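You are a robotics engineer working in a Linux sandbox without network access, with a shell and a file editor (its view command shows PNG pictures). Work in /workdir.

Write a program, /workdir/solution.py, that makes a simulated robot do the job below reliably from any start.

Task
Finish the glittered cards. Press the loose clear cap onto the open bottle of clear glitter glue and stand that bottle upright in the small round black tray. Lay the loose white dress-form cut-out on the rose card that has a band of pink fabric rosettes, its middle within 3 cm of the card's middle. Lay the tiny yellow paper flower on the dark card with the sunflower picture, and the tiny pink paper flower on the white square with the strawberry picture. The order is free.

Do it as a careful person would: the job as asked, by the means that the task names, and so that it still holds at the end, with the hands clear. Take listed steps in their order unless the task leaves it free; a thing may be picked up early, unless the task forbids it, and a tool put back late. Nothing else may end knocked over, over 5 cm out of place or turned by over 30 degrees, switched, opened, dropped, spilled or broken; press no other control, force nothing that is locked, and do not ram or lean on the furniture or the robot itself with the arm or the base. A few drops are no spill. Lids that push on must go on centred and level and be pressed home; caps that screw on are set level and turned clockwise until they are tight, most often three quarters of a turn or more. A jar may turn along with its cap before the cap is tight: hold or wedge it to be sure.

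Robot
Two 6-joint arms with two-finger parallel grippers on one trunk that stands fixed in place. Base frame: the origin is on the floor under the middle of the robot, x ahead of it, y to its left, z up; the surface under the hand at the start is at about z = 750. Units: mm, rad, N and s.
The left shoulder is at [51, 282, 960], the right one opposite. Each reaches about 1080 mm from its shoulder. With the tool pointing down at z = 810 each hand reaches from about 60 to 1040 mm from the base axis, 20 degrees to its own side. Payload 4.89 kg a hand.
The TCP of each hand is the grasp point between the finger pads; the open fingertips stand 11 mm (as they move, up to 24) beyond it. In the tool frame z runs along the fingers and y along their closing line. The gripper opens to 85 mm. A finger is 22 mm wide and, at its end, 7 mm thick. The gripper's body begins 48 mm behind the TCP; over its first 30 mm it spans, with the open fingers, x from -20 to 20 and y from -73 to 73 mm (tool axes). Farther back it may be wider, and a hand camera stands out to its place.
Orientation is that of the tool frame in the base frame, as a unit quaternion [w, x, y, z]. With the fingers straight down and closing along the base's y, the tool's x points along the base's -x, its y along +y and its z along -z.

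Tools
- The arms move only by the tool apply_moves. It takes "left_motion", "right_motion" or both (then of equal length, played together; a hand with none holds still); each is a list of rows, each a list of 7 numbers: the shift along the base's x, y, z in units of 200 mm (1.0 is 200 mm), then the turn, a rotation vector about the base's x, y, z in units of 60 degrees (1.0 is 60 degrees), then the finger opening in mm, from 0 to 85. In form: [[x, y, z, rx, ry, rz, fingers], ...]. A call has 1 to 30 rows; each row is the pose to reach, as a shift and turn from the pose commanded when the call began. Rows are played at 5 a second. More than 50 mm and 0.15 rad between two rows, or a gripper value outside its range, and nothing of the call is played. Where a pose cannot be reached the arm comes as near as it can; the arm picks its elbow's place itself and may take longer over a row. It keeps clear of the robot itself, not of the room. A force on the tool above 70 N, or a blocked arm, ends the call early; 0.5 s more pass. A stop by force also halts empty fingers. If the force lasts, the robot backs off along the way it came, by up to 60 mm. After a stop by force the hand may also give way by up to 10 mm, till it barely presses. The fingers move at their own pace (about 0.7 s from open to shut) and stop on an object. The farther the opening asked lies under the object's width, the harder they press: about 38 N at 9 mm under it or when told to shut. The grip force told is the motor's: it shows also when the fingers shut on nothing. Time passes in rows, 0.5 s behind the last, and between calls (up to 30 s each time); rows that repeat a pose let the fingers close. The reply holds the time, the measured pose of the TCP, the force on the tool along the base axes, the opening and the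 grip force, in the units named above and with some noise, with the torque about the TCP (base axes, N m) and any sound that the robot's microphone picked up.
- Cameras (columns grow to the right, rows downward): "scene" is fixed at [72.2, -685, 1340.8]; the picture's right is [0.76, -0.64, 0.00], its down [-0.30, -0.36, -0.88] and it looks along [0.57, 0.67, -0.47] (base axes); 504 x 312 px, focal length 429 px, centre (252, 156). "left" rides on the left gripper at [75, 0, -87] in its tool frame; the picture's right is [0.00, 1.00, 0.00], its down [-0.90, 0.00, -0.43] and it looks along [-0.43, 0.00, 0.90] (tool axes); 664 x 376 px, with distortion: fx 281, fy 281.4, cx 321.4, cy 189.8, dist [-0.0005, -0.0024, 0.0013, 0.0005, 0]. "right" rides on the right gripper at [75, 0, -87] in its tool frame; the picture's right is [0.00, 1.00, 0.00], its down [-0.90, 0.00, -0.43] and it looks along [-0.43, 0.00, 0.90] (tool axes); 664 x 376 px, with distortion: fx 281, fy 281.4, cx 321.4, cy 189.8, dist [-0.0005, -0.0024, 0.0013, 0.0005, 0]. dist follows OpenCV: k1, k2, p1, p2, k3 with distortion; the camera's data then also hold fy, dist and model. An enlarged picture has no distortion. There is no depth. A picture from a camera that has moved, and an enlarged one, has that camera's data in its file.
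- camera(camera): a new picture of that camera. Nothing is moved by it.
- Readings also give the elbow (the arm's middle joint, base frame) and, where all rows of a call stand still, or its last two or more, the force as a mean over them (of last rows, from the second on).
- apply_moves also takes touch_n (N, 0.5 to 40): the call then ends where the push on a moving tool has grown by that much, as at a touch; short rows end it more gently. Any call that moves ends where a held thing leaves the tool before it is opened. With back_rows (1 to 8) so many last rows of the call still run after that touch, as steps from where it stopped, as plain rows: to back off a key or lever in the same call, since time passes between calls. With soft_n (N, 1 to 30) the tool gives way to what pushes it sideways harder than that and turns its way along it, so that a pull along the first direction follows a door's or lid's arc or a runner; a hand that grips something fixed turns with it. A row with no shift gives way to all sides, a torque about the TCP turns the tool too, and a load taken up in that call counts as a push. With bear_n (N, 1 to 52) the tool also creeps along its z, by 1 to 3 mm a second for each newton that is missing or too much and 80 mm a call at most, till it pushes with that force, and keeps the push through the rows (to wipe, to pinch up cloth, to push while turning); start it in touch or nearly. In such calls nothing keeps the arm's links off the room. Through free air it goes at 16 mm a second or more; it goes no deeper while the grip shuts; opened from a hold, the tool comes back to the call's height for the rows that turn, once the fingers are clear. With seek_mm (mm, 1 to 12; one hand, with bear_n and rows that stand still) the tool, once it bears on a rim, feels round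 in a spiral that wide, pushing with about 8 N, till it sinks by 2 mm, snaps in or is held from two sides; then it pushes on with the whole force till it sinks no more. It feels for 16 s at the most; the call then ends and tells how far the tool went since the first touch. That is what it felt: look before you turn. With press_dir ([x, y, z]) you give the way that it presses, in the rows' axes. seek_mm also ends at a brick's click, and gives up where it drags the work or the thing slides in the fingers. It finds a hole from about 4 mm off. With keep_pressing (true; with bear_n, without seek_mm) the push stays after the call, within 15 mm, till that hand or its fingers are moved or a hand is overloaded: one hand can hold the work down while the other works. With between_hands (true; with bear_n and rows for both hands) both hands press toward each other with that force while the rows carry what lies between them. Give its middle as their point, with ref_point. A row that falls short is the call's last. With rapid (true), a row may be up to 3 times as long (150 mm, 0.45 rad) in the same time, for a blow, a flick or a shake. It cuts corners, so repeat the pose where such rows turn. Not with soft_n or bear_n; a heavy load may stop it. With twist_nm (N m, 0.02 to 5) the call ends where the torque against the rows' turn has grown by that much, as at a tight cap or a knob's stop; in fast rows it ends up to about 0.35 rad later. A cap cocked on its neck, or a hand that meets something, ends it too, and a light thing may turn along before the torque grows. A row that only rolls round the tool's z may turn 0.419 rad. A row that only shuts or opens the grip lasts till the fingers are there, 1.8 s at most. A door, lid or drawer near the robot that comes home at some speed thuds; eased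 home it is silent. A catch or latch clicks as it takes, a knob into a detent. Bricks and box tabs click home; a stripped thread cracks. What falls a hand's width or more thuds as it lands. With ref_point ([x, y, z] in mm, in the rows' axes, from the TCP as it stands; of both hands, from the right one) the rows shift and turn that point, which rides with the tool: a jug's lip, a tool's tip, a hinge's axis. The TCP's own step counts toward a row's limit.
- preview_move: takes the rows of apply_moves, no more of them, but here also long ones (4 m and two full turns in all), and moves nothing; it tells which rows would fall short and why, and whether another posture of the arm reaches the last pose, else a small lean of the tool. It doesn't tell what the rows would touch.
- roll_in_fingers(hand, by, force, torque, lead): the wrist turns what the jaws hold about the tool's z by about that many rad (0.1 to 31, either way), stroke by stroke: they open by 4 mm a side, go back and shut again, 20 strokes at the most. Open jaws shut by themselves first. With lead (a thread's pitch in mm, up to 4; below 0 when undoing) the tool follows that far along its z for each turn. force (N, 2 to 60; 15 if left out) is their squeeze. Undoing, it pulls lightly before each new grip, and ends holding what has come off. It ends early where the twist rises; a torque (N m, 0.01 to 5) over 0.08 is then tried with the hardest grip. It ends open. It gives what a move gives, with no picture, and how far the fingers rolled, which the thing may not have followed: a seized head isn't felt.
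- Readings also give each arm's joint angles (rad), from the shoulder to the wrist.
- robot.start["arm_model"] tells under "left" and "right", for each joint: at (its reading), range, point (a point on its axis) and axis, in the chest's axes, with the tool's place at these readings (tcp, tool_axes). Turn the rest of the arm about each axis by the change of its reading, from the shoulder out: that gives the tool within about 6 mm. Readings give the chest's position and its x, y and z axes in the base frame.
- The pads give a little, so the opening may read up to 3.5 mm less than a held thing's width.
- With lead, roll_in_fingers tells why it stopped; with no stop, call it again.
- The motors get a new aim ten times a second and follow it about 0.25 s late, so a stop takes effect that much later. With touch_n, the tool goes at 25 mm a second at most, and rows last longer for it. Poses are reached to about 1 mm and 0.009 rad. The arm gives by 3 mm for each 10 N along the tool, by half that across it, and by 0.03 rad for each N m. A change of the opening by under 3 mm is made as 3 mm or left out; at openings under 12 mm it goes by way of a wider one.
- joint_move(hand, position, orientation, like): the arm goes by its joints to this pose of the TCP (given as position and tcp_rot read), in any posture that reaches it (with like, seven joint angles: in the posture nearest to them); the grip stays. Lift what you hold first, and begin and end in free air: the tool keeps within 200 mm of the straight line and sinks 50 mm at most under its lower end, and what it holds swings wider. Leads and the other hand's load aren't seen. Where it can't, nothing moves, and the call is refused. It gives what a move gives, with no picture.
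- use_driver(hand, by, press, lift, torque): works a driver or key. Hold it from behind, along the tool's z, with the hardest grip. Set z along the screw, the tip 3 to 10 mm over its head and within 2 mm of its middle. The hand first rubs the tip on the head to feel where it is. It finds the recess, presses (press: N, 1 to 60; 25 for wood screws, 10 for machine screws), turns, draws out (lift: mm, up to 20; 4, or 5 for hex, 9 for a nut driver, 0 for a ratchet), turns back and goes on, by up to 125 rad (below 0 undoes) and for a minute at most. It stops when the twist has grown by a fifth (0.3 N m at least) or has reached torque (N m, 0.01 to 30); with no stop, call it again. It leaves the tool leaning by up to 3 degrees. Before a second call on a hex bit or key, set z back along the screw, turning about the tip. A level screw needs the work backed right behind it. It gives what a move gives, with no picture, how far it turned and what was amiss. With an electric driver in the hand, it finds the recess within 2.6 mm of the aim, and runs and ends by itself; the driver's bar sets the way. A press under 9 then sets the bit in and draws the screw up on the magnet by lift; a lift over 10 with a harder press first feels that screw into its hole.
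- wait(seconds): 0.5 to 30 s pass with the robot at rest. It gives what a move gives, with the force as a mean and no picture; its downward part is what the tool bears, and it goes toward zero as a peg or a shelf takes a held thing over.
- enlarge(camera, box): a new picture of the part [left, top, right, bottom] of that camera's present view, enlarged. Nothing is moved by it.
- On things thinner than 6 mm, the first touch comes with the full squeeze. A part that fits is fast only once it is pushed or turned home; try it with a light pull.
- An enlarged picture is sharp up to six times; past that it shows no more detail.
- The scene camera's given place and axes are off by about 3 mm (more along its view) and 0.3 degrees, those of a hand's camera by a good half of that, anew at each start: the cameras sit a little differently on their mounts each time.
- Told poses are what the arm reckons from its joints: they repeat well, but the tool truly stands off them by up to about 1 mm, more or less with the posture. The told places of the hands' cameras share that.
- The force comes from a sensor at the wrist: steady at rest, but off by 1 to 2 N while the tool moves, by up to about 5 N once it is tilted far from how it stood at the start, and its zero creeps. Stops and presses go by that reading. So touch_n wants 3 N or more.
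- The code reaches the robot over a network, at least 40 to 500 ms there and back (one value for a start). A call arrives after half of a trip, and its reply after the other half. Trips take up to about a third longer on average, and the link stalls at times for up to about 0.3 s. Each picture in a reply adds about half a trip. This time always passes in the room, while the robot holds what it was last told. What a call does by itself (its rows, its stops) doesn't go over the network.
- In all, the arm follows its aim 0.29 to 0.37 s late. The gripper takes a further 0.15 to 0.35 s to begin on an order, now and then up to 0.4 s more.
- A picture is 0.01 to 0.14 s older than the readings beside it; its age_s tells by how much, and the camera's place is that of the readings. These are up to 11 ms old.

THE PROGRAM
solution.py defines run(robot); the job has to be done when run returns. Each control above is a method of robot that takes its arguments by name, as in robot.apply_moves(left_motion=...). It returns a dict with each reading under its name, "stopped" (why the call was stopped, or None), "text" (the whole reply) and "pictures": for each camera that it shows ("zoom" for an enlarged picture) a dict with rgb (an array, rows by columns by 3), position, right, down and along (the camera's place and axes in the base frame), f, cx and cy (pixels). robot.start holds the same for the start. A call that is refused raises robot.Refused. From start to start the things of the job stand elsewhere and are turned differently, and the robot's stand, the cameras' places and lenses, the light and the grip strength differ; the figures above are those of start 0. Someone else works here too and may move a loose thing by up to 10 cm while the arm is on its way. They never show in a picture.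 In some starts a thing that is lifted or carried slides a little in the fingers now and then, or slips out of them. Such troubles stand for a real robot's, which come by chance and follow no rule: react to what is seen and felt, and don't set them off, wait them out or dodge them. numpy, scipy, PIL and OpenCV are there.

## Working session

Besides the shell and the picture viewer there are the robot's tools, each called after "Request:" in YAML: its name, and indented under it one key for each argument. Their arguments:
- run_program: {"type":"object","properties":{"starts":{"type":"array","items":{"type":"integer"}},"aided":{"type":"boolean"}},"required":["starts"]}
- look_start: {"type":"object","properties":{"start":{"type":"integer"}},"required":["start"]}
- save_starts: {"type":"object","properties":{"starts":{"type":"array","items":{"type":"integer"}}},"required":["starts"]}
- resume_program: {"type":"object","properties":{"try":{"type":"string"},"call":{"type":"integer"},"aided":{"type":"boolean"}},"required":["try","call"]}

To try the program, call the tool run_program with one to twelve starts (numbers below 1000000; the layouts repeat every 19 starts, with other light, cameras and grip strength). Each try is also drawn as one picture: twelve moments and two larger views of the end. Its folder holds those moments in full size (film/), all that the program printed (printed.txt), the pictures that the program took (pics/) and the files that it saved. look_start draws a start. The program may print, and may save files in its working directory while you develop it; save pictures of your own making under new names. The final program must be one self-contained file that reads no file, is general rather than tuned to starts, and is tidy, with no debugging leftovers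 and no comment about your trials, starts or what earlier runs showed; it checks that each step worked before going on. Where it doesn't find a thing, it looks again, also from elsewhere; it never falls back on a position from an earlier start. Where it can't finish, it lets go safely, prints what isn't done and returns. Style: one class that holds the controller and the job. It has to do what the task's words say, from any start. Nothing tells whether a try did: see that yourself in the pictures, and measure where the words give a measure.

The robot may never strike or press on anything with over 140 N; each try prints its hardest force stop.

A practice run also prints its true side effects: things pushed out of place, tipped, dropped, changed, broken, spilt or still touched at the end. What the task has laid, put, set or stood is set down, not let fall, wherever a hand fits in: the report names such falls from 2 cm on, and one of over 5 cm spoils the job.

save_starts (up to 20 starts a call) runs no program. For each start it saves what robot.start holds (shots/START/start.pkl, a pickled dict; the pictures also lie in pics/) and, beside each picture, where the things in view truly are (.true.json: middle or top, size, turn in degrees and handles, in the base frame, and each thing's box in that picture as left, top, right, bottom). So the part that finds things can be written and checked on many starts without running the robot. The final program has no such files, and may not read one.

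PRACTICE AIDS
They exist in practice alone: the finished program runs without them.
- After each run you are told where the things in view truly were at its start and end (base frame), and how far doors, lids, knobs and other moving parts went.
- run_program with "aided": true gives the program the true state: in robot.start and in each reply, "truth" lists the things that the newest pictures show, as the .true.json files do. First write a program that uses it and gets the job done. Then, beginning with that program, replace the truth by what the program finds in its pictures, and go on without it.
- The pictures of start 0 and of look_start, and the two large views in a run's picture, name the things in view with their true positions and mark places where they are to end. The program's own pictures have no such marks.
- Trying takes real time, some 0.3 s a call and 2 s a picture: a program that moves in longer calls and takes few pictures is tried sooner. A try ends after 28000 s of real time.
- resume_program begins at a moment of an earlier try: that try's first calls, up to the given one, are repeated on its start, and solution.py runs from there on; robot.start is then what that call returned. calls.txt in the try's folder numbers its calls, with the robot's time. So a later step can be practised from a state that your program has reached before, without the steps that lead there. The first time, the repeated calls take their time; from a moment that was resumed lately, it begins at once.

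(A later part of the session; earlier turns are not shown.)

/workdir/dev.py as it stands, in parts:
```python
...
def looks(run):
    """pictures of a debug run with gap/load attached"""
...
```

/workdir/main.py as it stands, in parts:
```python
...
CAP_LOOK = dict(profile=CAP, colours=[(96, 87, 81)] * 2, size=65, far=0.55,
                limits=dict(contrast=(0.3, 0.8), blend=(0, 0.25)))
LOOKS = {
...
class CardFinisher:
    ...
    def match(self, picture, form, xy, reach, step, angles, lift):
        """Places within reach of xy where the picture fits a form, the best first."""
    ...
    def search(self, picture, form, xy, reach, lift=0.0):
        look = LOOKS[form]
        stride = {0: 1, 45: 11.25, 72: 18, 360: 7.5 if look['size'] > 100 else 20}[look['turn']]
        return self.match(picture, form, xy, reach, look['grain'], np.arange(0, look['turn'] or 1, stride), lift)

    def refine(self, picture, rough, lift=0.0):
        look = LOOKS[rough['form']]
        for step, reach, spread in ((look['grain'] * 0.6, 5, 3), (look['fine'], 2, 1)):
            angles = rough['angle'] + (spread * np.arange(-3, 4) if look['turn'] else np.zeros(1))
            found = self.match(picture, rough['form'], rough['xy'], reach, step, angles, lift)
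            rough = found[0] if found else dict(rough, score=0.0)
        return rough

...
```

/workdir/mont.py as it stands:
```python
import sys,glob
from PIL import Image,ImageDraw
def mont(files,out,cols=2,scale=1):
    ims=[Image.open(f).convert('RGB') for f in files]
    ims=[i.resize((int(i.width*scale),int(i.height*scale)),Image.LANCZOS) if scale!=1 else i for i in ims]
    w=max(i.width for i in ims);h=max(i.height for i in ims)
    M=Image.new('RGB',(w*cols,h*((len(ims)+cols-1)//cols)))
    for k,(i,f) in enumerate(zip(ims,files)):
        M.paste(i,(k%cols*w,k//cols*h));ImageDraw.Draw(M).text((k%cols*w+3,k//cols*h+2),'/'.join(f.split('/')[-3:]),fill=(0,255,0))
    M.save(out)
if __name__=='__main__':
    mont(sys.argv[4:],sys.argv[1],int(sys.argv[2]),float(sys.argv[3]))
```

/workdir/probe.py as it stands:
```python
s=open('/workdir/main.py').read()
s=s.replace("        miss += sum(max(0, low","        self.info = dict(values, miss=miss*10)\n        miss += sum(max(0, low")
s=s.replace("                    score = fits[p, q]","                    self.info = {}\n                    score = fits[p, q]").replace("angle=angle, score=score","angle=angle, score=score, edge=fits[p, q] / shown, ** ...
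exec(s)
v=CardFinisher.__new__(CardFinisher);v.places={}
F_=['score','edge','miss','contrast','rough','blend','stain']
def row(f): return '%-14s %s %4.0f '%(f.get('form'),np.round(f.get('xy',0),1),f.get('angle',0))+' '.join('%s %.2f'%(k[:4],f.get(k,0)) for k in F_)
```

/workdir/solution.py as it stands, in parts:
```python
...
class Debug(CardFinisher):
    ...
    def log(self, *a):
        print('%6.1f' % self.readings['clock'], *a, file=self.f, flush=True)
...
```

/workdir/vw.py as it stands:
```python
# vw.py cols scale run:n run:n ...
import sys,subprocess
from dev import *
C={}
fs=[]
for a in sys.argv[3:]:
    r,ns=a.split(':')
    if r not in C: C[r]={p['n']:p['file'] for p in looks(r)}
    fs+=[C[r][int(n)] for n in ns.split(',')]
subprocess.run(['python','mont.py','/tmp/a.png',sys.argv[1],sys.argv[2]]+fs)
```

Request:
run_program:
  starts: [3,5,9]
  aided: true

```text
start 3: the program ran to its end; ended at 1393 s after 749 calls; force stops 0; side effects: glue crystal tipped; picture: runs/010_start3/film.png
truly, at the start (base frame, mm): glitter glue bottle middle [467.0, -186.0, 791.0], turned -174.0 degrees; paint tray top [784.0, 167.0, 757.0], turned -90.0 degrees; chipboard dress form middle [438.0, 80.0, 752.0], turned -90.0 degrees; rose card middle [725.0, 28.0, 758.0], turned -74.0 degrees; paper flower middle [480.0, -20.0, 753.0], turned -90.0 degrees; sunflower card middle [658.0, -99.0, 751.0], turned -92.0 degrees; paper flower middle [380.0, -20.0, 753.0], turned -90.0 degrees; strawberry card topper middle [776.0, -184.0, 750.0], turned -100.0 degrees; glitter glue cap middle [800.0, -385.0, 826.0], turned -102.0 degrees; old card front middle [605.0, -415.0, 750.0], turned -94.0 degrees; glitter glue cap middle [788.0, -325.0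, 826.0], turned -102.0 degrees; paper pad middle [564.0, 246.0, 752.0], turned -110.0 degrees; chiffon rosette middle [508.0, -331.0, 755.0]; coloured pencil middle [678.0, -321.0, 753.0], turned -168.0 degrees; card kit pack middle [612.0, 271.0, 756.0], turned -110.0 degrees; blush rosette middle [722.0, 240.0, 786.0]
truly, at the end (base frame, mm): glitter glue bottle middle [662.0, 19.0, 779.0], turned -161.0 degrees; paint tray top [784.0, 167.0, 757.0], turned -90.0 degrees; chipboard dress form middle [438.0, 80.0, 752.0], turned -90.0 degrees; rose card middle [725.0, 28.0, 758.0], turned -74.0 degrees; paper flower middle [480.0, -20.0, 753.0], turned -90.0 degrees; sunflower card middle [658.0, -99.0, 751.0], turned -92.0 degrees; paper flower middle [380.0, -20.0, 753.0], turned -90.0 degrees; strawberry card topper middle [776.0, -184.0, 750.0], turned -100.0 degrees; down arrow key middle [843.0, -187.0, 770.0], slid to -0.0 (shut 0.0, open 3.0); left arrow key middle [843.0, -168.0, 770.0], slid to -0.0 (shut 0.0, open 3.0); right arrow key middle [843.0, -206.0, 770.0], slid to -0.0 (shut 0.0, open 3.0); right ctrl key middle [843.0, -137.0, 770.0], slid to -0.0 (shut 0.0, open 3.0); up arrow key middle [863.0, -187.0, 770.0], slid to -0.0 (shut 0.0, open 3.0); menu key middle [843.0, -114.0, 770.0], slid to -0.0 (shut 0.0, open 3.0); keypad zero key middle [843.0, -243.0, 770.0], slid to -0.0 (shut 0.0, open 3.0); right shift key middle [863.0, -122.0, 770.0], slid to -0.0 (shut 0.0, open 3.0)
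truly, parts that move: punch lever turns from 0 (shut) to 20 (open) degrees: -0 at the start, -0 to -0 on the way, -0 at the end; punch ram slides from 0 (shut) to 16 (open) mm: -0 at the start, -0 to -0 on the way, -0 at the end; front flap turns from 0 (shut) to 175 (open) degrees: -0 at the start, -0 to -0 on the way, -0 at the end; right ctrl key slides from 0 (shut) to 3 (open) mm: -0 at the start, -0 to -0 on the way, -0 at the end; menu key slides from 0 (shut) to 3 (open) mm: -0 at the start, -0 to -0 on the way, -0 at the end; left arrow key slides from 0 (shut) to 3 (open) mm: -0 at the start, -0 to 0.4 on the way, -0 at the end; altgr key slides from 0 (shut) to 3 (open) mm: -0 at the start, -0 to -0 on the way, -0 at the end; control key slides from 0 (shut) to 3 (open) mm: -0 at the start, -0 to -0 on the way, -0 at the end
Setback: the cap slipped out of the fingers.
Setback: the cap has fallen over.
Setback: the cap missed the nozzle.
Setback: the cap has fallen over.
Setback: the cap slipped out of the fingers.
Setback: the cap is not where it was seen.
Setback: the cap slipped out of the fingers.
Setback: the bottle slipped out of the fingers.
Setback: the bottle is not where it was seen.
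Setback: the jaws missed the bottle.
Setback: the jaws missed the bottle.
Setback: the jaws missed the bottle.
Setback: the jaws missed the bottle.
Setback: the jaws missed the bottle.
Setback: the jaws missed the bottle.
Setback: the jaws missed the bottle.
Setback: the jaws missed the bottle.
Setback: the jaws missed the bottle.
Setback: the jaws missed the bottle.

start 5: the program ran to its end; ended at 670 s after 390 calls; force stops 0; side effects: glue crystal tipped; picture: runs/010_start5/film.png
truly, at the start (base frame, mm): glitter glue bottle middle [414.0, -372.0, 791.0], turned 169.0 degrees; paint tray top [834.0, 67.0, 757.0], turned -90.0 degrees; chipboard dress form middle [488.0, -20.0, 752.0], turned -90.0 degrees; paper flower middle [530.0, -120.0, 753.0], turned -90.0 degrees; sunflower card middle [708.0, -199.0, 751.0], turned -92.0 degrees; paper flower middle [430.0, -120.0, 753.0], turned -90.0 degrees; strawberry card topper middle [826.0, -284.0, 750.0], turned -100.0 degrees; chiffon rosette middle [558.0, -431.0, 755.0]; chiffon rosette middle [567.0, -370.0, 755.0]; glitter glue cap middle [450.0, -300.0, 760.0], turned -90.0 degrees; old card front middle [655.0, -515.0, 750.0], turned -94.0 degrees; paper pad middle [614.0, 146.0, 752.0], turned -109.0 degrees; card kit pack middle [662.0, 171.0, 756.0], turned -109.0 degrees; left trim rosette middle [711.0, -51.0, 760.0]; blush rosette middle [772.0, 140.0, 786.0]; cream rosette middle [736.0, 173.0, 767.0]
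truly, at the end (base frame, mm): glitter glue bottle middle [635.0, -115.0, 763.0], turned -89.0 degrees; paint tray top [834.0, 67.0, 757.0], turned -90.0 degrees; chipboard dress form middle [488.0, -20.0, 752.0], turned -90.0 degrees; rose card middle [775.0, -72.0, 758.0], turned -74.0 degrees; paper flower middle [530.0, -120.0, 753.0], turned -90.0 degrees; sunflower card middle [708.0, -199.0, 751.0], turned -91.0 degrees; paper flower middle [430.0, -120.0, 753.0], turned -90.0 degrees; strawberry card topper middle [826.0, -284.0, 750.0], turned -100.0 degrees; left trim rosette middle [711.0, -51.0, 760.0]; middle trim rosette middle [721.0, -87.0, 761.0]; glitter glue cap middle [600.0, -116.0, 763.0], turned -89.0 degrees; right trim rosette middle [733.0, -124.0, 762.0]; front flap middle [772.0, -66.0, 760.0], turned to -0.0 degrees (shut 0.0, open 175.0); sealed kraft envelope middle [709.0, -211.0, 750.0], turned -92.0 degrees; chipboard ring middle [775.0, 63.0, 756.0], turned -90.0 degrees; chipboard tag middle [760.0, 77.0, 756.0], turned -90.0 degrees
truly, parts that move: punch lever turns from 0 (shut) to 20 (open) degrees: -0 at the start, -0 to -0 on the way, -0 at the end; punch ram slides from 0 (shut) to 16 (open) mm: -0 at the start, -0 to -0 on the way, -0 at the end; front flap turns from 0 (shut) to 175 (open) degrees: -0 at the start, -0 to -0 on the way, -0 at the end; opt key slides from 0 (shut) to 3 (open) mm: -0 at the start, -0 to -0 on the way, -0 at the end; menu key slides from 0 (shut) to 3 (open) mm: -0 at the start, -0 to -0 on the way, -0 at the end; altgr key slides from 0 (shut) to 3 (open) mm: -0 at the start, -0 to -0 on the way, -0 at the end; control key slides from 0 (shut) to 3 (open) mm: -0 at the start, -0 to -0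 on the way, -0 at the end; fn key slides from 0 (shut) to 3 (open) mm: -0 at the start, -0 to -0 on the way, -0 at the end
Setback: the cap slipped out of the fingers.
Setback: the right hand was stopped: stopped in row 2 (right hand): the held thing left the tool; the commanded pose is now the measured one.
Setback: the cap has fallen over.
Setback: the bottle slipped out of the fingers.
Setback: the bottle has fallen over.
Setback: the jaws missed the bottle.
Setback: the jaws missed the cap.
Setback: the jaws missed the cap.
Setback: the jaws missed the cap.
Setback: the jaws missed the cap.
Setback: the jaws missed the cap.
Setback: the jaws missed the bottle.
Setback: the jaws missed the bottle.
Setback: the jaws missed the bottle.
Setback: the bottle has fallen over.
Setback: the bottle has fallen over.
Setback: the bottle has fallen over.
Setback: the bottle has fallen over.
Setback: the bottle has fallen over.

start 9: the program ran to its end; ended at 406 s after 249 calls; force stops 0; side effects: none; picture: runs/010_start9/film.png
truly, at the start (base frame, mm): glitter glue bottle middle [459.0, 133.0, 791.0], turned -54.0 degrees; paint tray top [834.0, 267.0, 757.0], turned -90.0 degrees; chipboard dress form middle [488.0, 180.0, 752.0], turned -90.0 degrees; rose card middle [776.0, 128.0, 758.0], turned -74.0 degrees; paper flower middle [530.0, 80.0, 753.0], turned -90.0 degrees; sunflower card middle [708.0, 1.0, 751.0], turned -92.0 degrees; paper flower middle [430.0, 80.0, 753.0], turned -90.0 degrees; strawberry card topper middle [826.0, -84.0, 750.0], turned -100.0 degrees; chiffon rosette middle [566.0, -170.0, 755.0]; chiffon rosette middle [558.0, -231.0, 755.0]; glitter glue cap middle [450.0, -100.0, 760.0], turned -90.0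 degrees; old card front middle [655.0, -315.0, 750.0], turned -94.0 degrees; coloured pencil middle [728.0, -221.0, 753.0], turned -168.0 degrees; punch lever middle [668.0, 525.0, 806.0], turned to -0.0 degrees (shut 0.0, open 20.0); blush rosette middle [772.0, 340.0, 786.0]; card kit pack middle [662.0, 371.0, 756.0], turned -110.0 degrees
truly, at the end (base frame, mm): glitter glue bottle middle [834.0, 268.0, 798.0], turned 59.0 degrees; paint tray top [835.0, 267.0, 757.0], turned -88.0 degrees; chipboard dress form middle [488.0, 180.0, 752.0], turned -90.0 degrees; rose card middle [775.0, 128.0, 758.0], turned -74.0 degrees; paper flower middle [530.0, 80.0, 753.0], turned -90.0 degrees; sunflower card middle [708.0, 1.0, 751.0], turned -92.0 degrees; paper flower middle [430.0, 80.0, 753.0], turned -90.0 degrees; strawberry card topper middle [826.0, -84.0, 750.0], turned -100.0 degrees; glitter glue cap middle [834.0, 268.0, 832.0], turned -33.0 degrees; paint tray middle [835.0, 267.0, 761.0], turned -88.0 degrees; control key middle [893.0, 224.0, 770.0], slid to -0.0 (shut 0.0, open 3.0); glitter pot lid middle [837.0, 338.0, 771.0], turned -90.0 degrees; shift key middle [913.0, 215.0, 770.0], slid to -0.0 (shut 0.0, open 3.0); fn key middle [893.0, 199.0, 770.0], slid to -0.0 (shut 0.0, open 3.0); silver glitter pot middle [837.0, 338.0, 761.0], turned -90.0 degrees; powder jar lid middle [778.0, 330.0, 776.0], turned -90.0 degrees
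truly, parts that move: punch lever turns from 0 (shut) to 20 (open) degrees: -0 at the start, -0 to -0 on the way, -0 at the end; front flap turns from 0 (shut) to 175 (open) degrees: -0 at the start, -0 to -0 on the way, -0 at the end; control key slides from 0 (shut) to 3 (open) mm: -0 at the start, -0 to -0 on the way, -0 at the end; shift key slides from 0 (shut) to 3 (open) mm: -0 at the start, -0 to -0 on the way, -0 at the end; fn key slides from 0 (shut) to 3 (open) mm: -0 at the start, -0 to -0 on the way, -0 at the end; scale on key slides from 0 (shut) to 1 (open) mm: -0 at the start, -0 to -0 on the way, -0 at the end; caps lock key slides from 0 (shut) to 3 (open) mm: -0 at the start, -0 to -0 on the way, -0 at the end
Setback: the cap slipped out of the fingers.
Setback: the cap has fallen over.
Setback: the bottle slipped out of the fingers.
Setback: the bottle has fallen over.
Setback: the bottle slipped out of the fingers.
```

```bash
cd /workdir; cat > key.sh <<'EOF'
#!/bin/bash
# key events of a debug log between times
awk -v a=$2 -v b=$3 '$1>=a && $1<=b' runs/$1/log.txt | grep "MEASURE\|TRUE.*lue \|SPOT\|TROUBLE\|HARNESS\|stopped\|heard\|DELIVER" | grep -v "888, \|lue bottle \[[0-9]*, -[0-9]*, 791\] -102" | sed 's/stopped in row [0-9]* ([a-z]* hand): the /STOP /; s/{.touch_n.: \([0-9]*\)}/t\1/; s/force on the tool changed.*//; s/RuntimeError//; s/r glue cap/cap/; s/lue bottle/bottle/; s/^ *//; s/   */ /g' | cut -c1-${4:-125}
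EOF
chmod +x key.sh; ./key.sh 010_start5 75 470
```

```text
75.1 TRUE cap [449, -301, 859] -90.0 5
76.5 TRUE cap [431, -364, 859] -90.0 5
76.5 HARNESS cap
77.5 TRUE cap [457, -347, 859] -90.0 5
79.3 r 3 [456.8, -346.9, 874.9] [30.0, 0.0] F [-0.4, 0.2, 0.2] gap 30.0 0.0 ['heard: thud']
79.3 TRUE cap [559, -399, 755] -38.0 95
79.3 TROUBLE ('the cap slipped out of the fingers')
81.0 MEASURE cap [457.0, -346.0] -> None
85.9 MEASURE cap [556.0, -403.0] -> None
90.9 MEASURE cap [432.0, -374.0] -> None
92.3 MEASURE cap [457.0, -346.0] -> None
97.2 MEASURE cap [558.0, -399.0] -> cap [561.8, -395.9] 0 0.56
106.0 r 15 t3 [562.2, -395.6, 779.8] [0.0, 0.0] F [-0.4, 0.3, 2.3] gap 30.0 0.0 STOP 
109.3 r 3 [561.8, -395.2, 786.2] [-0.0, 0.0] F [-0.7, -0.1, 1.3] gap 0.0 1.4 STOP held thing left the tool; the comma 
109.3 TRUE cap [559, -403, 756] -20.0 94
109.3 TROUBLE ('the right hand was stopped: STOP held thing left the tool; the commanded pose is now the measured one')
111.1 TRUE cap [560, -403, 755] -23.0 95
115.1 MEASURE cap [562.0, -396.0] -> None
120.6 MEASURE cap [559.0, -408.0] -> None
123.8 MEASURE cap [699.0, -250.0] -> None
127.1 MEASURE cap [562.0, -396.0] -> lying cap [559.9, -401.8] 259 0.77
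127.1 TROUBLE ('the cap has fallen over')
128.7 MEASURE cap [560.0, -402.0] -> None
134.2 MEASURE cap [559.0, -408.0] -> None
136.4 MEASURE cap [683.0, -252.0] -> None
138.6 MEASURE cap [560.0, -402.0] -> lying cap [560.0, -401.9] 263 0.62
142.8 SPOT [ 560. -204.]
148.8 MEASURE cap [560.0, -402.0] -> lying cap [560.3, -402.2] 260 0.81
158.1 r 15 t3 [561.2, -397.4, 773.9] [-100.0, 0.0] F [0.3, -0.6, 1.2] gap 29.6 0.1 STOP 
161.1 TRUE cap [560, -403, 756] -26.0 96
162.7 TRUE cap [560, -403, 791] -27.0 96
167.5 TRUE cap [561, -204, 791] 73.0 96
169.5 TRUE cap [561, -204, 764] 73.0 96
171.9 r 21 t3 [555.1, -203.8, 774.5] [0.0, 0.0] F [-0.6, -0.1, 1.2] gap 14.1 36.1 STOP 
171.9 TRUE cap [561, -204, 756] 75.0 96
173.7 TRUE cap [561, -204, 755] 79.0 95
178.0 MEASURE cap [560.0, -204.0] -> lying cap [560.7, -203.3] -3 0.79
181.5 SPOT [ 484. -184.]
185.1 MEASURE cap [561.0, -203.0] -> lying cap [560.9, -203.3] -2 0.79
194.2 r 15 t3 [556.1, -202.8, 773.8] [-2.0, 0.0] F [0.6, -0.4, 1.1] gap 29.6 0.1 STOP 
197.0 TRUE cap [562, -202, 756] 84.0 96
198.6 TRUE cap [562, -203, 791] 85.0 96
200.2 TRUE cap [486, -183, 791] 86.0 97
202.2 TRUE cap [486, -183, 764] 86.0 96
204.6 r 21 t3 [479.4, -183.8, 774.4] [0.0, 0.0] F [0.2, 0.0, 0.7] gap 14.1 36.5 STOP 
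204.6 TRUE cap [486, -183, 756] 87.0 96
206.4 TRUE cap [486, -183, 755] 86.0 95
210.6 MEASURE cap [484.0, -184.0] -> lying cap [485.4, -183.3] 5 0.82
213.8 SPOT [ 484. -188.]
217.2 MEASURE cap [485.0, -183.0] -> lying cap [485.1, -183.1] 5 0.81
225.9 r 15 t3 [501.2, -182.0, 771.4] [5.0, 60.0] F [1.9, -2.0, 1.8] gap 29.6 0.0 STOP 
228.7 TRUE cap [485, -182, 755] 87.0 95
230.1 TRUE cap [486, -182, 784] 86.0 95
234.3 TRUE cap [517, -180, 787] 155.0 5
235.9 TRUE cap [517, -180, 770] 155.0 5
238.1 r 20 t3 [500.8, -181.7, 776.6] [5.0, -30.0] F [0.6, 0.5, -0.1] gap 12.5 31.1 STOP 
238.1 TRUE cap [518, -180, 762] 155.0 5
240.1 TRUE cap [517, -180, 760] 155.0 0
246.0 MEASURE cap [515.0, -180.0] -> None
251.8 MEASURE cap [515.0, -180.0] -> None
257.6 MEASURE cap [515.0, -180.0] -> cap [517.7, -179.8] 0 0.68
266.9 r 16 t3 [517.6, -179.8, 773.7] [45.0, 0.0] F [-0.6, 0.5, 0.7] gap 30.4 0.0 STOP 
270.5 TRUE cap [517, -181, 761] 163.0 1
272.3 TRUE cap [516, -181, 859] 163.0 1
274.9 TRUE cap [427, -360, 858] 163.0 1
274.9 MEASURE bottle [414.0, -374.0] -> bottle [414.3, -372.1] 0 0.74
276.4 TRUE cap [414, -373, 859] 163.0 1
277.6 TRUE cap [413, -373, 851] 163.0 1
282.2 r 24 t3 [413.8, -372.2, 843.0] [45.0, 0.0] F [1.2, -0.5, 1.1] gap 12.2 35.5 STOP 
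282.2 TRUE bottle [413, -373, 791] 170.0 0; cap [413, -373, 827] 163.0 1
284.6 r 8 {'bear_n': 24} [415.3, -371.9, 841.4] [45.0, -0.0] F [-2.1, 0.5, 22.5] gap 11.8 35.8 ['heard: snap']
284.6 TRUE bottle [414, -373, 791] 170.0 1; cap [415, -373, 825] 164.0 1
285.8 TRUE bottle [414, -373, 791] 170.0 0; cap [414, -373, 826] 164.0 1
287.8 TRUE cap [414, -373, 826] 164.0 0
289.4 DELIVER bottle
300.5 MEASURE tray [828.0, 60.0] -> tray [832.9, 67.4] 1 0.91
304.7 MEASURE bottle [414.0, -372.0] -> bottle [414.6, -372.7] 0 0.83
312.9 HARNESS bottle
313.9 TRUE bottle [413, -373, 825] 170.0 0; cap [413, -373, 860] 163.0 0
316.8 TRUE bottle [700, -75, 822] 126.0 30; cap [688, -63, 852] 119.0 30
318.9 TRUE bottle [630, -109, 763] -127.0 90; rose card [776, -72, 758] -74.0 5; cap [602, -88, 763] -127.0 90
318.9 TROUBLE ('the bottle slipped out of the fingers')
322.3 DELIVER bottle
325.1 MEASURE tray [833.0, 67.0] -> tray [832.9, 67.4] 0 0.92
327.2 MEASURE bottle [699.0, -74.0] -> None
330.4 MEASURE bottle [633.0, -111.0] -> lying bottle [630.5, -109.0] 142 0.85
330.4 TROUBLE ('the bottle has fallen over')
343.4 MEASURE bottle [630.0, -109.0] -> lying bottle [630.5, -109.2] 144 0.84
348.4 SPOT [ 484. -184.]
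353.2 MEASURE bottle [630.0, -109.0] -> bottle [639.1, -114.9] 0 0.58
354.6 MEASURE bottle [639.0, -115.0] -> bottle [641.0, -116.5] 0 0.57
363.9 TRUE bottle [634, -117, 763] -90.0 90; cap [600, -117, 763] -90.0 90
363.9 TROUBLE ('the jaws missed the bottle')
369.1 MEASURE bottle [641.0, -116.0] -> bottle [647.5, -115.5] 0 0.55
408.4 MEASURE cap [611.0, -129.0] -> lying cap [602.0, -116.8] 179 0.72
409.8 MEASURE cap [602.0, -117.0] -> lying cap [601.9, -117.3] 180 0.70
413.5 SPOT [488. 64.]
417.4 MEASURE cap [602.0, -117.0] -> lying cap [602.2, -117.3] 179 0.70
426.5 r 15 t3 [607.4, -117.1, 773.9] [-1.0, 0.0] F [0.2, -0.2, 1.1] gap 29.6 0.0 STOP 
429.5 TROUBLE ('the jaws missed the cap')
435.1 MEASURE cap [602.0, -117.0] -> lying cap [602.3, -117.1] 179 0.70
438.9 SPOT [ 448. -236.]
442.7 MEASURE cap [602.0, -117.0] -> lying cap [602.2, -117.0] 179 0.70
452.1 r 15 t3 [607.7, -116.7, 773.9] [-1.0, 0.0] F [-0.2, 0.1, 0.3] gap 30.4 0.1 STOP 
455.1 TRUE cap [600, -118, 763] -89.0 90
455.1 TROUBLE ('the jaws missed the cap')
460.6 MEASURE cap [602.0, -117.0] -> lying cap [602.1, -118.0] 181 0.71
464.4 SPOT [488. 64.]
468.1 MEASURE cap [602.0, -118.0] -> lying cap [601.9, -117.8] 181 0.71
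```

```bash
cd /workdir; grep " look " runs/010_start5/log.txt | awk '$1==85.9||$1==97.2||$1==115.1||$1==128.7||$1==246.0||$1==251.8||$1==343.4||$1==353.2||$1==369.1{printf "%s,",$3}' > /tmp/n; cat /tmp/n; python vw.py 3 0.65 010_start5:$(sed 's/,$//' /tmp/n); awk '$1==353.2||$1==246.0||$1==85.9||$1==128.7' runs/010_start5/log.txt | grep refine
```

```text
10,15,16,22,36,38,48,50,52,  85.9    refine lying cap [560.2, -399.0] 26 0.43
  85.9    refine cap [561.4, -397.2] 0 0.39
 128.7    refine lying cap [559.5, -406.0] 277 0.28
 128.7    refine cap [560.5, -400.0] 0 0.20
 246.0    refine cap [517.4, -181.5] 0 0.19
 246.0    refine lying cap [517.7, -186.6] 288 0.08
 353.2    refine bottle [637.4, -114.9] 0 0.58
 353.2    refine bottle [620.6, -100.8] 0 0.27
```

View /tmp/a.png

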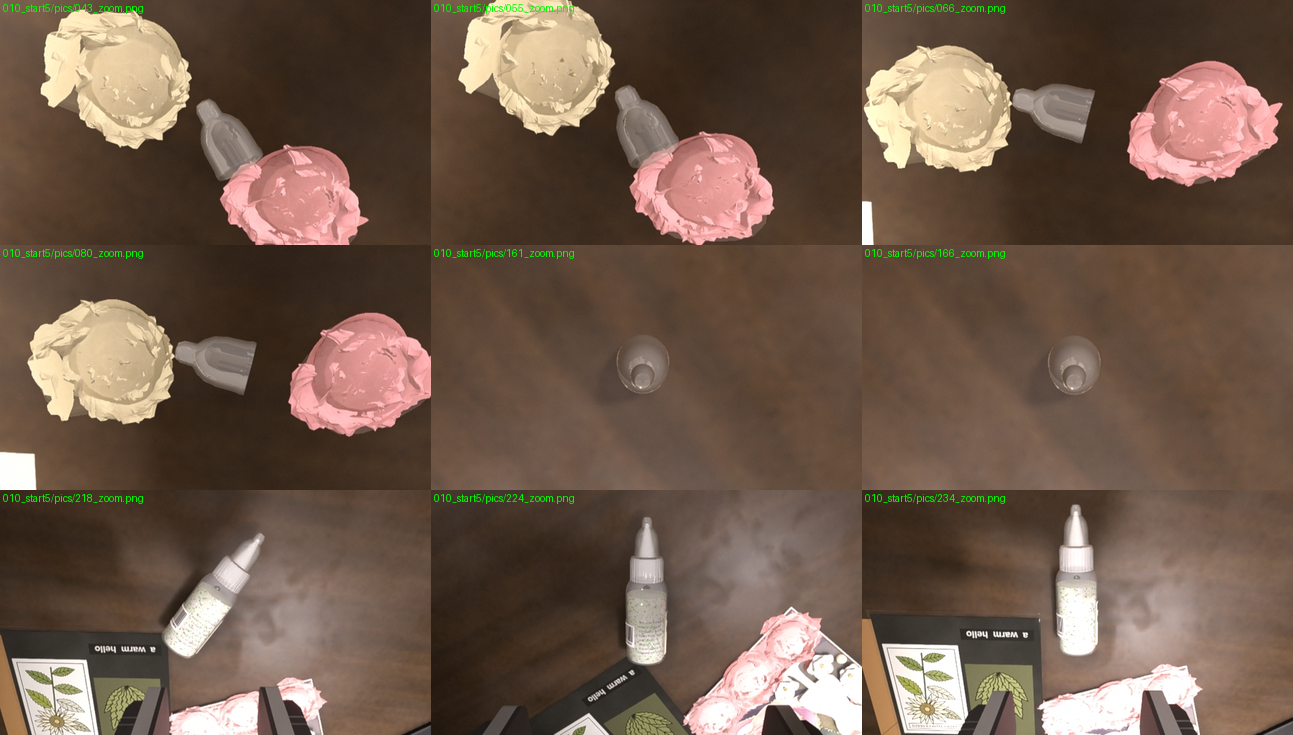

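```bash
cd /workdir; cat > ev6.py <<'EOF'
# cap zooms: true and false matches
import sys,re,pickle
from dev import *
from probe import *
import glob,os
runs=[os.path.basename(r) for r in sorted(glob.glob('runs/00[789]_*')+glob.glob('runs/01*_*')) if os.path.exists(r+'/log.txt')]
TP=[];FP=[];seen=set()
for run in runs:
    lines=open(f'runs/{run}/log.txt').read().split('\n')
    T=[(float(l.split()[0]),np.array(eval(m[1]),float),int(m[3])) for l in lines if 'TRUE' in l for m in re.finditer(r'r glue cap (\[.*?\]) ([-\d.]+) (\d+)',l) if m[2]!='-102.0']
    M={}
    n=0
    for l in lines:
        m=re.match(r'\s*[\d.]+ look (\d+)',l)
        if m: n=int(m[1])
        m=re.search(r'MEASURE cap (\[.*?\])',l)
        if m: M[n]=np.array(eval(m[1]))
    for p in looks(run):
        if p['n'] not in M: continue
        xy=M[p['n']];t=[t for t in T if t[0]<=p['t']+1e-6]
        key=(run,tuple(np.round(p['position']/8)),tuple(np.round(xy/8)),tuple(t[-1][1]) if t else 0)
        if key in seen: continue
        seen.add(key)
        true=t and np.linalg.norm(t[-1][1][:2]-xy)<22 and t[-1][1][2]<762
        near=t and np.linalg.norm(t[-1][1][:2]-xy)<45
        R={}
        for form in ('cap','lying cap'):
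            F=v.search(p,form,xy,22)
            R[form]=max([v.refine(p,f) for f in F[:2]],key=lambda f:f['score'],default={})
        if true:
            form='cap' if t[-1][2]<45 else 'lying cap';o=R['cap' if form!='cap' else 'lying cap']
            TP.append((R[form].get('score',0),run[2:3]+run[9:],p['n'],row(R[form])+' | other %.2f err %.1f'%(o.get('score',0),np.linalg.norm(R[form].get('xy',0)-t[-1][1][:2])),form))
        elif not near:
            FP+=[(f.get('score',0),run[2:3]+run[9:],p['n'],row(f),k) for k,f in R.items()]
N=int(sys.argv[1]) if len(sys.argv)>1 else 8
for form in ('cap','lying cap'):
    L=sorted(x for x in TP if x[4]==form);print(form,len(L),'median',L[len(L)//2][0])
    for x in L[:N]: print('  T',*x[1:4])
    for x in sorted((x for x in FP if x[4]==form),reverse=True)[:N-2]: print('  F',*x[1:4])
EOF
time python ev6.py
```

```text
cap 22 median 0.6952262
  T 05 36 cap            [ 517.2 -181.6]    0 scor 0.17 edge 0.61 miss 0.04 cont 0.37 roug 0.11 blen 0.44 stai 0.04 | other 0.09 err 1.6
  T 03 126 cap            [471.2 157. ]    0 scor 0.58 edge 0.59 miss 0.00 cont 0.39 roug 0.10 blen 0.00 stai 0.06 | other 0.21 err 3.4
  T 825 7 cap            [ 397.7 -250.6]    0 scor 0.60 edge 0.64 miss 0.02 cont 0.46 roug 0.10 blen 0.00 stai 0.12 | other 0.35 err 2.4
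  T 823 7 cap            [ 399.2 -199. ]    0 scor 0.63 edge 0.63 miss 0.00 cont 0.42 roug 0.10 blen 0.03 stai 0.08 | other 0.33 err 1.2
  T 70 6 cap            [ 498.8 -198. ]    0 scor 0.64 edge 0.64 miss 0.00 cont 0.49 roug 0.11 blen 0.01 stai 0.09 | other 0.35 err 2.4
  T 90 7 cap            [ 501.  -196.9]    0 scor 0.66 edge 0.66 miss 0.00 cont 0.45 roug 0.12 blen 0.03 stai 0.09 | other 0.38 err 3.3
  T 830 7 cap            [ 400.7 -101.4]    0 scor 0.66 edge 0.66 miss 0.00 cont 0.54 roug 0.10 blen 0.01 stai 0.08 | other 0.43 err 1.5
  T 826 10 cap            [ 397.5 -198.8]    0 scor 0.67 edge 0.67 miss 0.00 cont 0.43 roug 0.10 blen 0.01 stai 0.08 | other 0.32 err 2.8
  F 03 81 cap            [ 650.2 -135.8]    0 scor 0.33 edge 0.40 miss 0.04 cont 0.51 roug 0.17 blen 0.30 stai 0.05
  F 03 68 cap            [402.5  75.8]    0 scor 0.33 edge 0.33 miss 0.00 cont 0.59 roug 0.40 blen 0.09 stai 0.06
  F 93 45 cap            [ 754.8 -176.2]    0 scor 0.31 edge 0.33 miss 0.02 cont 0.29 roug 0.24 blen 0.01 stai 0.08
  F 03 52 cap            [406.1  81.7]    0 scor 0.31 edge 0.31 miss 0.00 cont 0.64 roug 0.42 blen 0.16 stai 0.05
  F 03 99 cap            [402.6  76.4]    0 scor 0.30 edge 0.30 miss 0.00 cont 0.63 roug 0.40 blen 0.09 stai 0.06
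  F 93 20 cap            [402.5  83.1]    0 scor 0.30 edge 0.30 miss 0.00 cont 0.63 roug 0.43 blen 0.14 stai 0.06
lying cap 77 median 0.7816043
  T 03 87 lying cap      [526.5 127.8]  137 scor 0.00 edge 0.30 miss 0.03 cont 0.25 roug 0.09 blen 0.61 stai 0.04 | other 0.00 err 8.4
  T 03 97 lying cap      [527.2 128. ]  137 scor 0.00 edge 0.30 miss 0.04 cont 0.25 roug 0.09 blen 0.53 stai 0.04 | other 0.02 err 7.9
  T 93 23 lying cap      [538.8  51.1]   10 scor 0.00 edge 0.36 miss 0.00 cont 0.30 roug 0.11 blen 0.62 stai 0.04 | other 0.00 err 1.5
  T 93 17 lying cap      [539.   51.1]   11 scor 0.01 edge 0.37 miss 0.00 cont 0.30 roug 0.11 blen 0.58 stai 0.04 | other 0.00 err 1.4
  T 93 87 lying cap      [538.9  51.3]   10 scor 0.12 edge 0.39 miss 0.00 cont 0.32 roug 0.10 blen 0.44 stai 0.04 | other 0.02 err 1.3
  T 03 65 lying cap      [534.5  39.1]  166 scor 0.20 edge 0.57 miss 0.00 cont 0.39 roug 0.04 blen 0.43 stai 0.05 | other 0.00 err 1.0
  T 05 16 lying cap      [ 559.6 -402.3]  278 scor 0.27 edge 0.42 miss 0.00 cont 0.91 roug 0.10 blen 0.26 stai 0.02 | other 0.23 err 0.8
  T 03 58 lying cap      [537.4  37.7]  169 scor 0.36 edge 0.42 miss 0.00 cont 0.40 roug 0.04 blen 0.32 stai 0.05 | other 0.00 err 3.4
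  F 93 31 lying cap      [ 800.2 -636.5]  193 scor 0.56 edge 0.56 miss 0.00 cont 0.68 roug 0.06 blen 0.23 stai 0.03
  F 93 37 lying cap      [ 798.7 -636.3]  191 scor 0.55 edge 0.55 miss 0.00 cont 0.71 roug 0.04 blen 0.23 stai 0.03
  F 93 33 lying cap      [ 800.3 -636.9]  194 scor 0.53 edge 0.54 miss 0.00 cont 0.71 roug 0.05 blen 0.22 stai 0.06
  F 93 36 lying cap      [ 800.1 -636.8]  194 scor 0.53 edge 0.53 miss 0.00 cont 0.70 roug 0.06 blen 0.24 stai 0.04
  F 93 44 lying cap      [ 762.3 -156.7]   -3 scor 0.52 edge 0.52 miss 0.00 cont 0.44 roug 0.25 blen 0.07 stai 0.07
  F 93 51 lying cap      [ 762.5 -156.3]   -3 scor 0.52 edge 0.52 miss 0.00 cont 0.53 roug 0.25 blen 0.06 stai 0.08
real	1m5.397s
user	1m0.297s
sys	0m3.937s
```

```bash
cd /workdir; python ev2.py cap; sed -i 's/limits=dict(contrast=(0.3, 0.8), blend=(0, 0.25)))/limits=dict(contrast=(0.3, 0.9), rough=(0, 0.12), blend=(0, 0.45)))/' main.py; python ev2.py cap
```

```text
         score  edge  miss contr rough blend stain
cap 0.41s
  coarse
     min  0.76  0.77  0.00  0.47  0.05  0.00  0.03
     max  0.91  0.91  0.02  0.64  0.09  0.01  0.10
  fine
     min  0.71  0.74  0.00  0.46  0.07  0.00  0.02
     max  0.85  0.85  0.01  0.68  0.12  0.01  0.11
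   false  0.52  0.60  0.04  0.39  0.29  0.19  0.13 [852, -157]
   false  0.43  0.43  0.00  0.73  0.38  0.07  0.05 [501, 84]
   false  0.39  0.41  0.02  0.53  0.20  0.18  0.09 [620, -167]
         score  edge  miss contr rough blend stain
cap 0.44s
  coarse
     min  0.76  0.77  0.00  0.47  0.05  0.00  0.03
     max  0.91  0.91  0.02  0.64  0.09  0.01  0.10
  fine
     min  0.71  0.74  0.00  0.46  0.07  0.00  0.02
     max  0.85  0.85  0.01  0.68  0.12  0.01  0.11
   false  0.71  0.74  0.01  0.44  0.12  0.45  0.07 [901, -394]
   false  0.69  0.77  0.03  0.63  0.13  0.40  0.08 [538, -12]
   false  0.60  0.68  0.02  0.27  0.11  0.48  0.06 [957, 394]
```

```bash
cd /workdir; ./key.sh 010_start3 75 1000 | grep -v "MEASURE cap.*None" | awk '$1>150' | grep -v "TRUE cap.* 9[5-7]$" | head -120
```

```text
166.3 MEASURE cap [481.0, -309.0] -> lying cap [480.1, -306.5] 179 0.87
166.3 TROUBLE ('the cap has fallen over')
183.8 MEASURE cap [481.0, -309.0] -> lying cap [479.8, -306.8] 178 0.87
188.2 SPOT [540. 32.]
208.2 MEASURE cap [481.0, -309.0] -> lying cap [479.9, -306.8] 179 0.87
217.7 r 15 t3 [485.3, -307.2, 773.6] [-1.0, 0.0] F [0.0, -0.3, 0.4] gap 30.0 0.0 STOP 
227.8 r 17 [540.1, 27.6, 874.7] [-1.0, -0.0] F [-0.2, -0.3, 0.0] gap 4.0 0.1 STOP held thing left the tool; the comm 
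227.8 TROUBLE ('the cap slipped out of the fingers')
256.3 TROUBLE ('the cap is not where it was seen')
297.7 MEASURE cap [535.0, 39.0] -> lying cap [534.2, 39.7] 168 0.76
301.1 SPOT [556. 20.]
315.4 MEASURE cap [534.0, 38.0] -> lying cap [534.6, 40.0] 166 0.77
324.9 l 15 t3 [539.7, 38.5, 773.7] [-14.0, 0.0] F [0.5, 0.4, 0.3] gap 30.4 0.0 STOP 
337.2 l 21 t3 [556.7, 14.9, 774.6] [-90.0, 0.0] F [0.6, 0.3, 0.4] gap 13.9 23.9 STOP 
360.3 MEASURE cap [556.0, 20.0] -> lying cap [555.2, 18.8] 95 0.79
363.9 SPOT [532. 124.]
370.0 MEASURE cap [555.0, 19.0] -> lying cap [556.7, 16.6] 94 0.76
379.3 l 15 t3 [557.6, 11.3, 773.7] [94.0, 0.0] F [0.8, -0.1, 0.6] gap 29.5 0.0 STOP 
392.9 l 21 t3 [526.6, 123.9, 774.4] [0.0, 0.0] F [0.7, 0.3, 0.0] gap 13.9 22.5 STOP 
414.9 MEASURE cap [532.0, 124.0] -> lying cap [532.5, 122.8] 2 0.60
418.3 SPOT [440. 164.]
441.7 MEASURE cap [532.0, 123.0] -> lying cap [532.5, 122.5] 2 0.63
451.1 l 15 t3 [527.8, 122.8, 773.7] [2.0, 0.0] F [0.8, -0.2, 0.3] gap 30.4 0.1 STOP 
454.2 TRUE cap [531, 121, 759] -175.0 99
455.8 TRUE cap [512, 120, 776] -178.0 176
455.8 TROUBLE ('the cap slipped out of the fingers')
468.7 MEASURE cap [467.0, 126.0] -> lying cap [461.9, 128.2] 171 0.84
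471.9 SPOT [436. 164.]
484.6 MEASURE cap [463.0, 127.0] -> lying cap [461.9, 128.5] 171 0.84
494.3 l 15 t3 [466.7, 127.9, 773.6] [-9.0, 0.0] F [0.5, 0.0, 0.0] gap 30.4 0.0 STOP 
507.0 l 21 t3 [436.0, 158.7, 774.5] [-90.0, 0.0] F [0.4, -0.5, 0.0] gap 13.9 23.7 STOP 
516.2 MEASURE cap [436.0, 164.0] -> lying cap [434.8, 161.9] 95 0.87
519.5 SPOT [436. 160.]
525.6 MEASURE cap [435.0, 162.0] -> lying cap [436.0, 160.0] 95 0.75
534.9 l 14 t3 [436.6, 155.2, 773.5] [95.0, 0.0] F [1.1, -0.4, 0.1] gap 30.0 0.0 STOP 
548.1 l 21 t3 [431.0, 159.8, 774.5] [0.0, 0.0] F [0.2, -0.2, -0.2] gap 14.4 21.8 STOP 
554.0 MEASURE cap [436.0, 160.0] -> lying cap [436.0, 159.1] -1 0.82
557.4 SPOT [436. 160.]
560.5 MEASURE cap [436.0, 159.0] -> lying cap [435.9, 159.1] -1 0.82
569.3 l 15 t3 [452.2, 159.1, 771.3] [-1.0, 60.0] F [0.8, 0.2, -0.1] gap 30.0 0.1 STOP 
577.9 TRUE cap [469, 158, 788] 89.0 5
579.5 TRUE cap [469, 158, 771] 89.0 5
581.8 l 21 t3 [452.3, 158.6, 776.7] [-1.0, -30.0] F [0.2, -0.8, 0.3] gap 12.8 22.6 STOP 
581.8 TRUE cap [469, 158, 763] 89.0 5
583.6 TRUE cap [468, 158, 760] 89.0 0
598.0 MEASURE cap [466.0, 159.0] -> cap [468.8, 159.3] 0 0.59
607.4 r 14 t3 [468.7, 159.4, 773.3] [0.0, 0.0] F [-0.5, 0.0, 0.5] gap 30.0 0.0 STOP 
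610.2 TRUE cap [468, 160, 762] 89.0 6
612.0 TRUE cap [468, 160, 860] 89.0 6
615.8 TRUE cap [490, -185, 860] 88.0 2
615.8 MEASURE bottle [470.0, -185.0] -> bottle [466.8, -185.2] 0 0.83
617.2 TRUE cap [467, -186, 860] 88.0 2
618.4 TRUE cap [467, -184, 851] 88.0 1
623.2 r 24 t3 [467.0, -185.0, 842.2] [0.0, 0.0] F [-0.5, -0.4, 1.3] gap 13.7 24.2 STOP 
623.2 TRUE bottle [467, -185, 791] -174.0 0; cap [467, -185, 827] 88.0 2
625.6 r 8 {'bear_n': 24} [467.8, -184.7, 840.7] [0.0, -0.0] F [-1.4, -0.7, 23.4] gap 13.7 23.9 ['heard: snap']
625.6 TRUE bottle [468, -185, 791] -174.0 1; cap [468, -185, 825] 88.0 2
627.0 TRUE cap [467, -185, 826] 88.0 2
629.2 TRUE cap [467, -186, 826] 88.0 0
630.8 DELIVER bottle
641.0 MEASURE tray [786.0, 160.0] -> tray [782.5, 166.9] 1 0.91
644.6 MEASURE bottle [467.0, -185.0] -> bottle [465.9, -186.1] 0 0.85
652.8 TRUE bottle [467, -187, 791] -174.0 0; cap [467, -187, 826] 88.0 0
652.8 HARNESS bottle
653.8 TRUE bottle [467, -186, 827] -174.0 0; cap [467, -186, 861] 89.0 0
656.0 TRUE bottle [645, 16, 821] -170.0 30; cap [662, 17, 850] 92.0 30
658.1 TRUE bottle [662, 19, 779] -161.0 65; cap [693, 22, 794] 94.0 65
658.1 TROUBLE ('the bottle slipped out of the fingers')
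661.3 DELIVER bottle
663.2 MEASURE tray [782.0, 167.0] -> tray [781.3, 166.9] -1 0.90
665.7 MEASURE bottle [646.0, 16.0] -> None
670.9 MEASURE bottle [750.0, 78.0] -> None
672.5 MEASURE bottle [780.0, 56.0] -> None
678.9 MEASURE bottle [658.0, -102.0] -> None
681.3 MEASURE bottle [778.0, 58.0] -> None
683.6 MEASURE bottle [646.0, 16.0] -> None
689.1 MEASURE bottle [660.0, -110.0] -> None
690.7 MEASURE bottle [644.0, -110.0] -> None
693.0 MEASURE bottle [646.0, 16.0] -> None
693.0 TROUBLE ('the bottle is not where it was seen')
693.0 DELIVER bottle
735.6 SPOT [ 540. -184.]
741.8 MEASURE bottle [792.0, -199.0] -> None
752.4 MEASURE bottle [794.0, -195.0] -> None
754.0 MEASURE bottle [798.0, -175.0] -> None
764.6 MEASURE bottle [792.0, -193.0] -> None
766.3 MEASURE bottle [794.0, -177.0] -> None
767.9 MEASURE bottle [792.0, -199.0] -> None
778.4 MEASURE bottle [794.0, -193.0] -> lying bottle [794.9, -189.6] 264 0.55
785.9 r 20 t3 [796.5, -178.3, 784.1] [-96.0, 0.0] F [-1.0, 0.1, 0.4] gap 50.4 0.0 STOP 
788.9 TROUBLE ('the jaws missed the bottle')
797.7 MEASURE bottle [795.0, -190.0] -> lying bottle [795.4, -193.8] 264 0.56
802.8 SPOT [ 544. -144.]
809.2 MEASURE bottle [795.0, -194.0] -> None
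819.8 MEASURE bottle [795.0, -184.0] -> None
821.6 MEASURE bottle [745.0, -178.0] -> None
832.2 MEASURE bottle [791.0, -192.0] -> None
833.9 MEASURE bottle [795.0, -172.0] -> None
835.5 MEASURE bottle [795.0, -194.0] -> None
846.1 MEASURE bottle [795.0, -192.0] -> lying bottle [795.1, -189.3] 264 0.57
853.0 r 19 t3 [796.3, -177.3, 784.1] [-96.0, 0.0] F [-0.7, 0.1, 1.1] gap 50.4 0.1 STOP 
856.1 TROUBLE ('the jaws missed the bottle')
864.7 MEASURE bottle [795.0, -189.0] -> lying bottle [795.6, -194.1] 264 0.55
869.9 SPOT [ 540. -172.]
876.1 MEASURE bottle [796.0, -194.0] -> None
887.0 MEASURE bottle [794.0, -194.0] -> None
888.9 MEASURE bottle [746.0, -176.0] -> None
899.8 MEASURE bottle [792.0, -192.0] -> None
901.5 MEASURE bottle [796.0, -174.0] -> None
903.3 MEASURE bottle [796.0, -194.0] -> None
914.2 MEASURE bottle [796.0, -192.0] -> lying bottle [795.3, -189.6] 264 0.56
921.9 r 20 t3 [796.7, -178.0, 784.4] [-96.0, 0.0] F [-1.5, -0.4, 1.1] gap 50.4 0.0 STOP 
924.9 TROUBLE ('the jaws missed the bottle')
929.1 DELIVER bottle
935.1 SPOT [ 540. -164.]
941.2 MEASURE bottle [795.0, -190.0] -> None
952.0 MEASURE bottle [793.0, -194.0] -> None
954.0 MEASURE bottle [745.0, -178.0] -> None
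964.8 MEASURE bottle [791.0, -192.0] -> None
967.2 MEASURE bottle [673.0, -118.0] -> None
```

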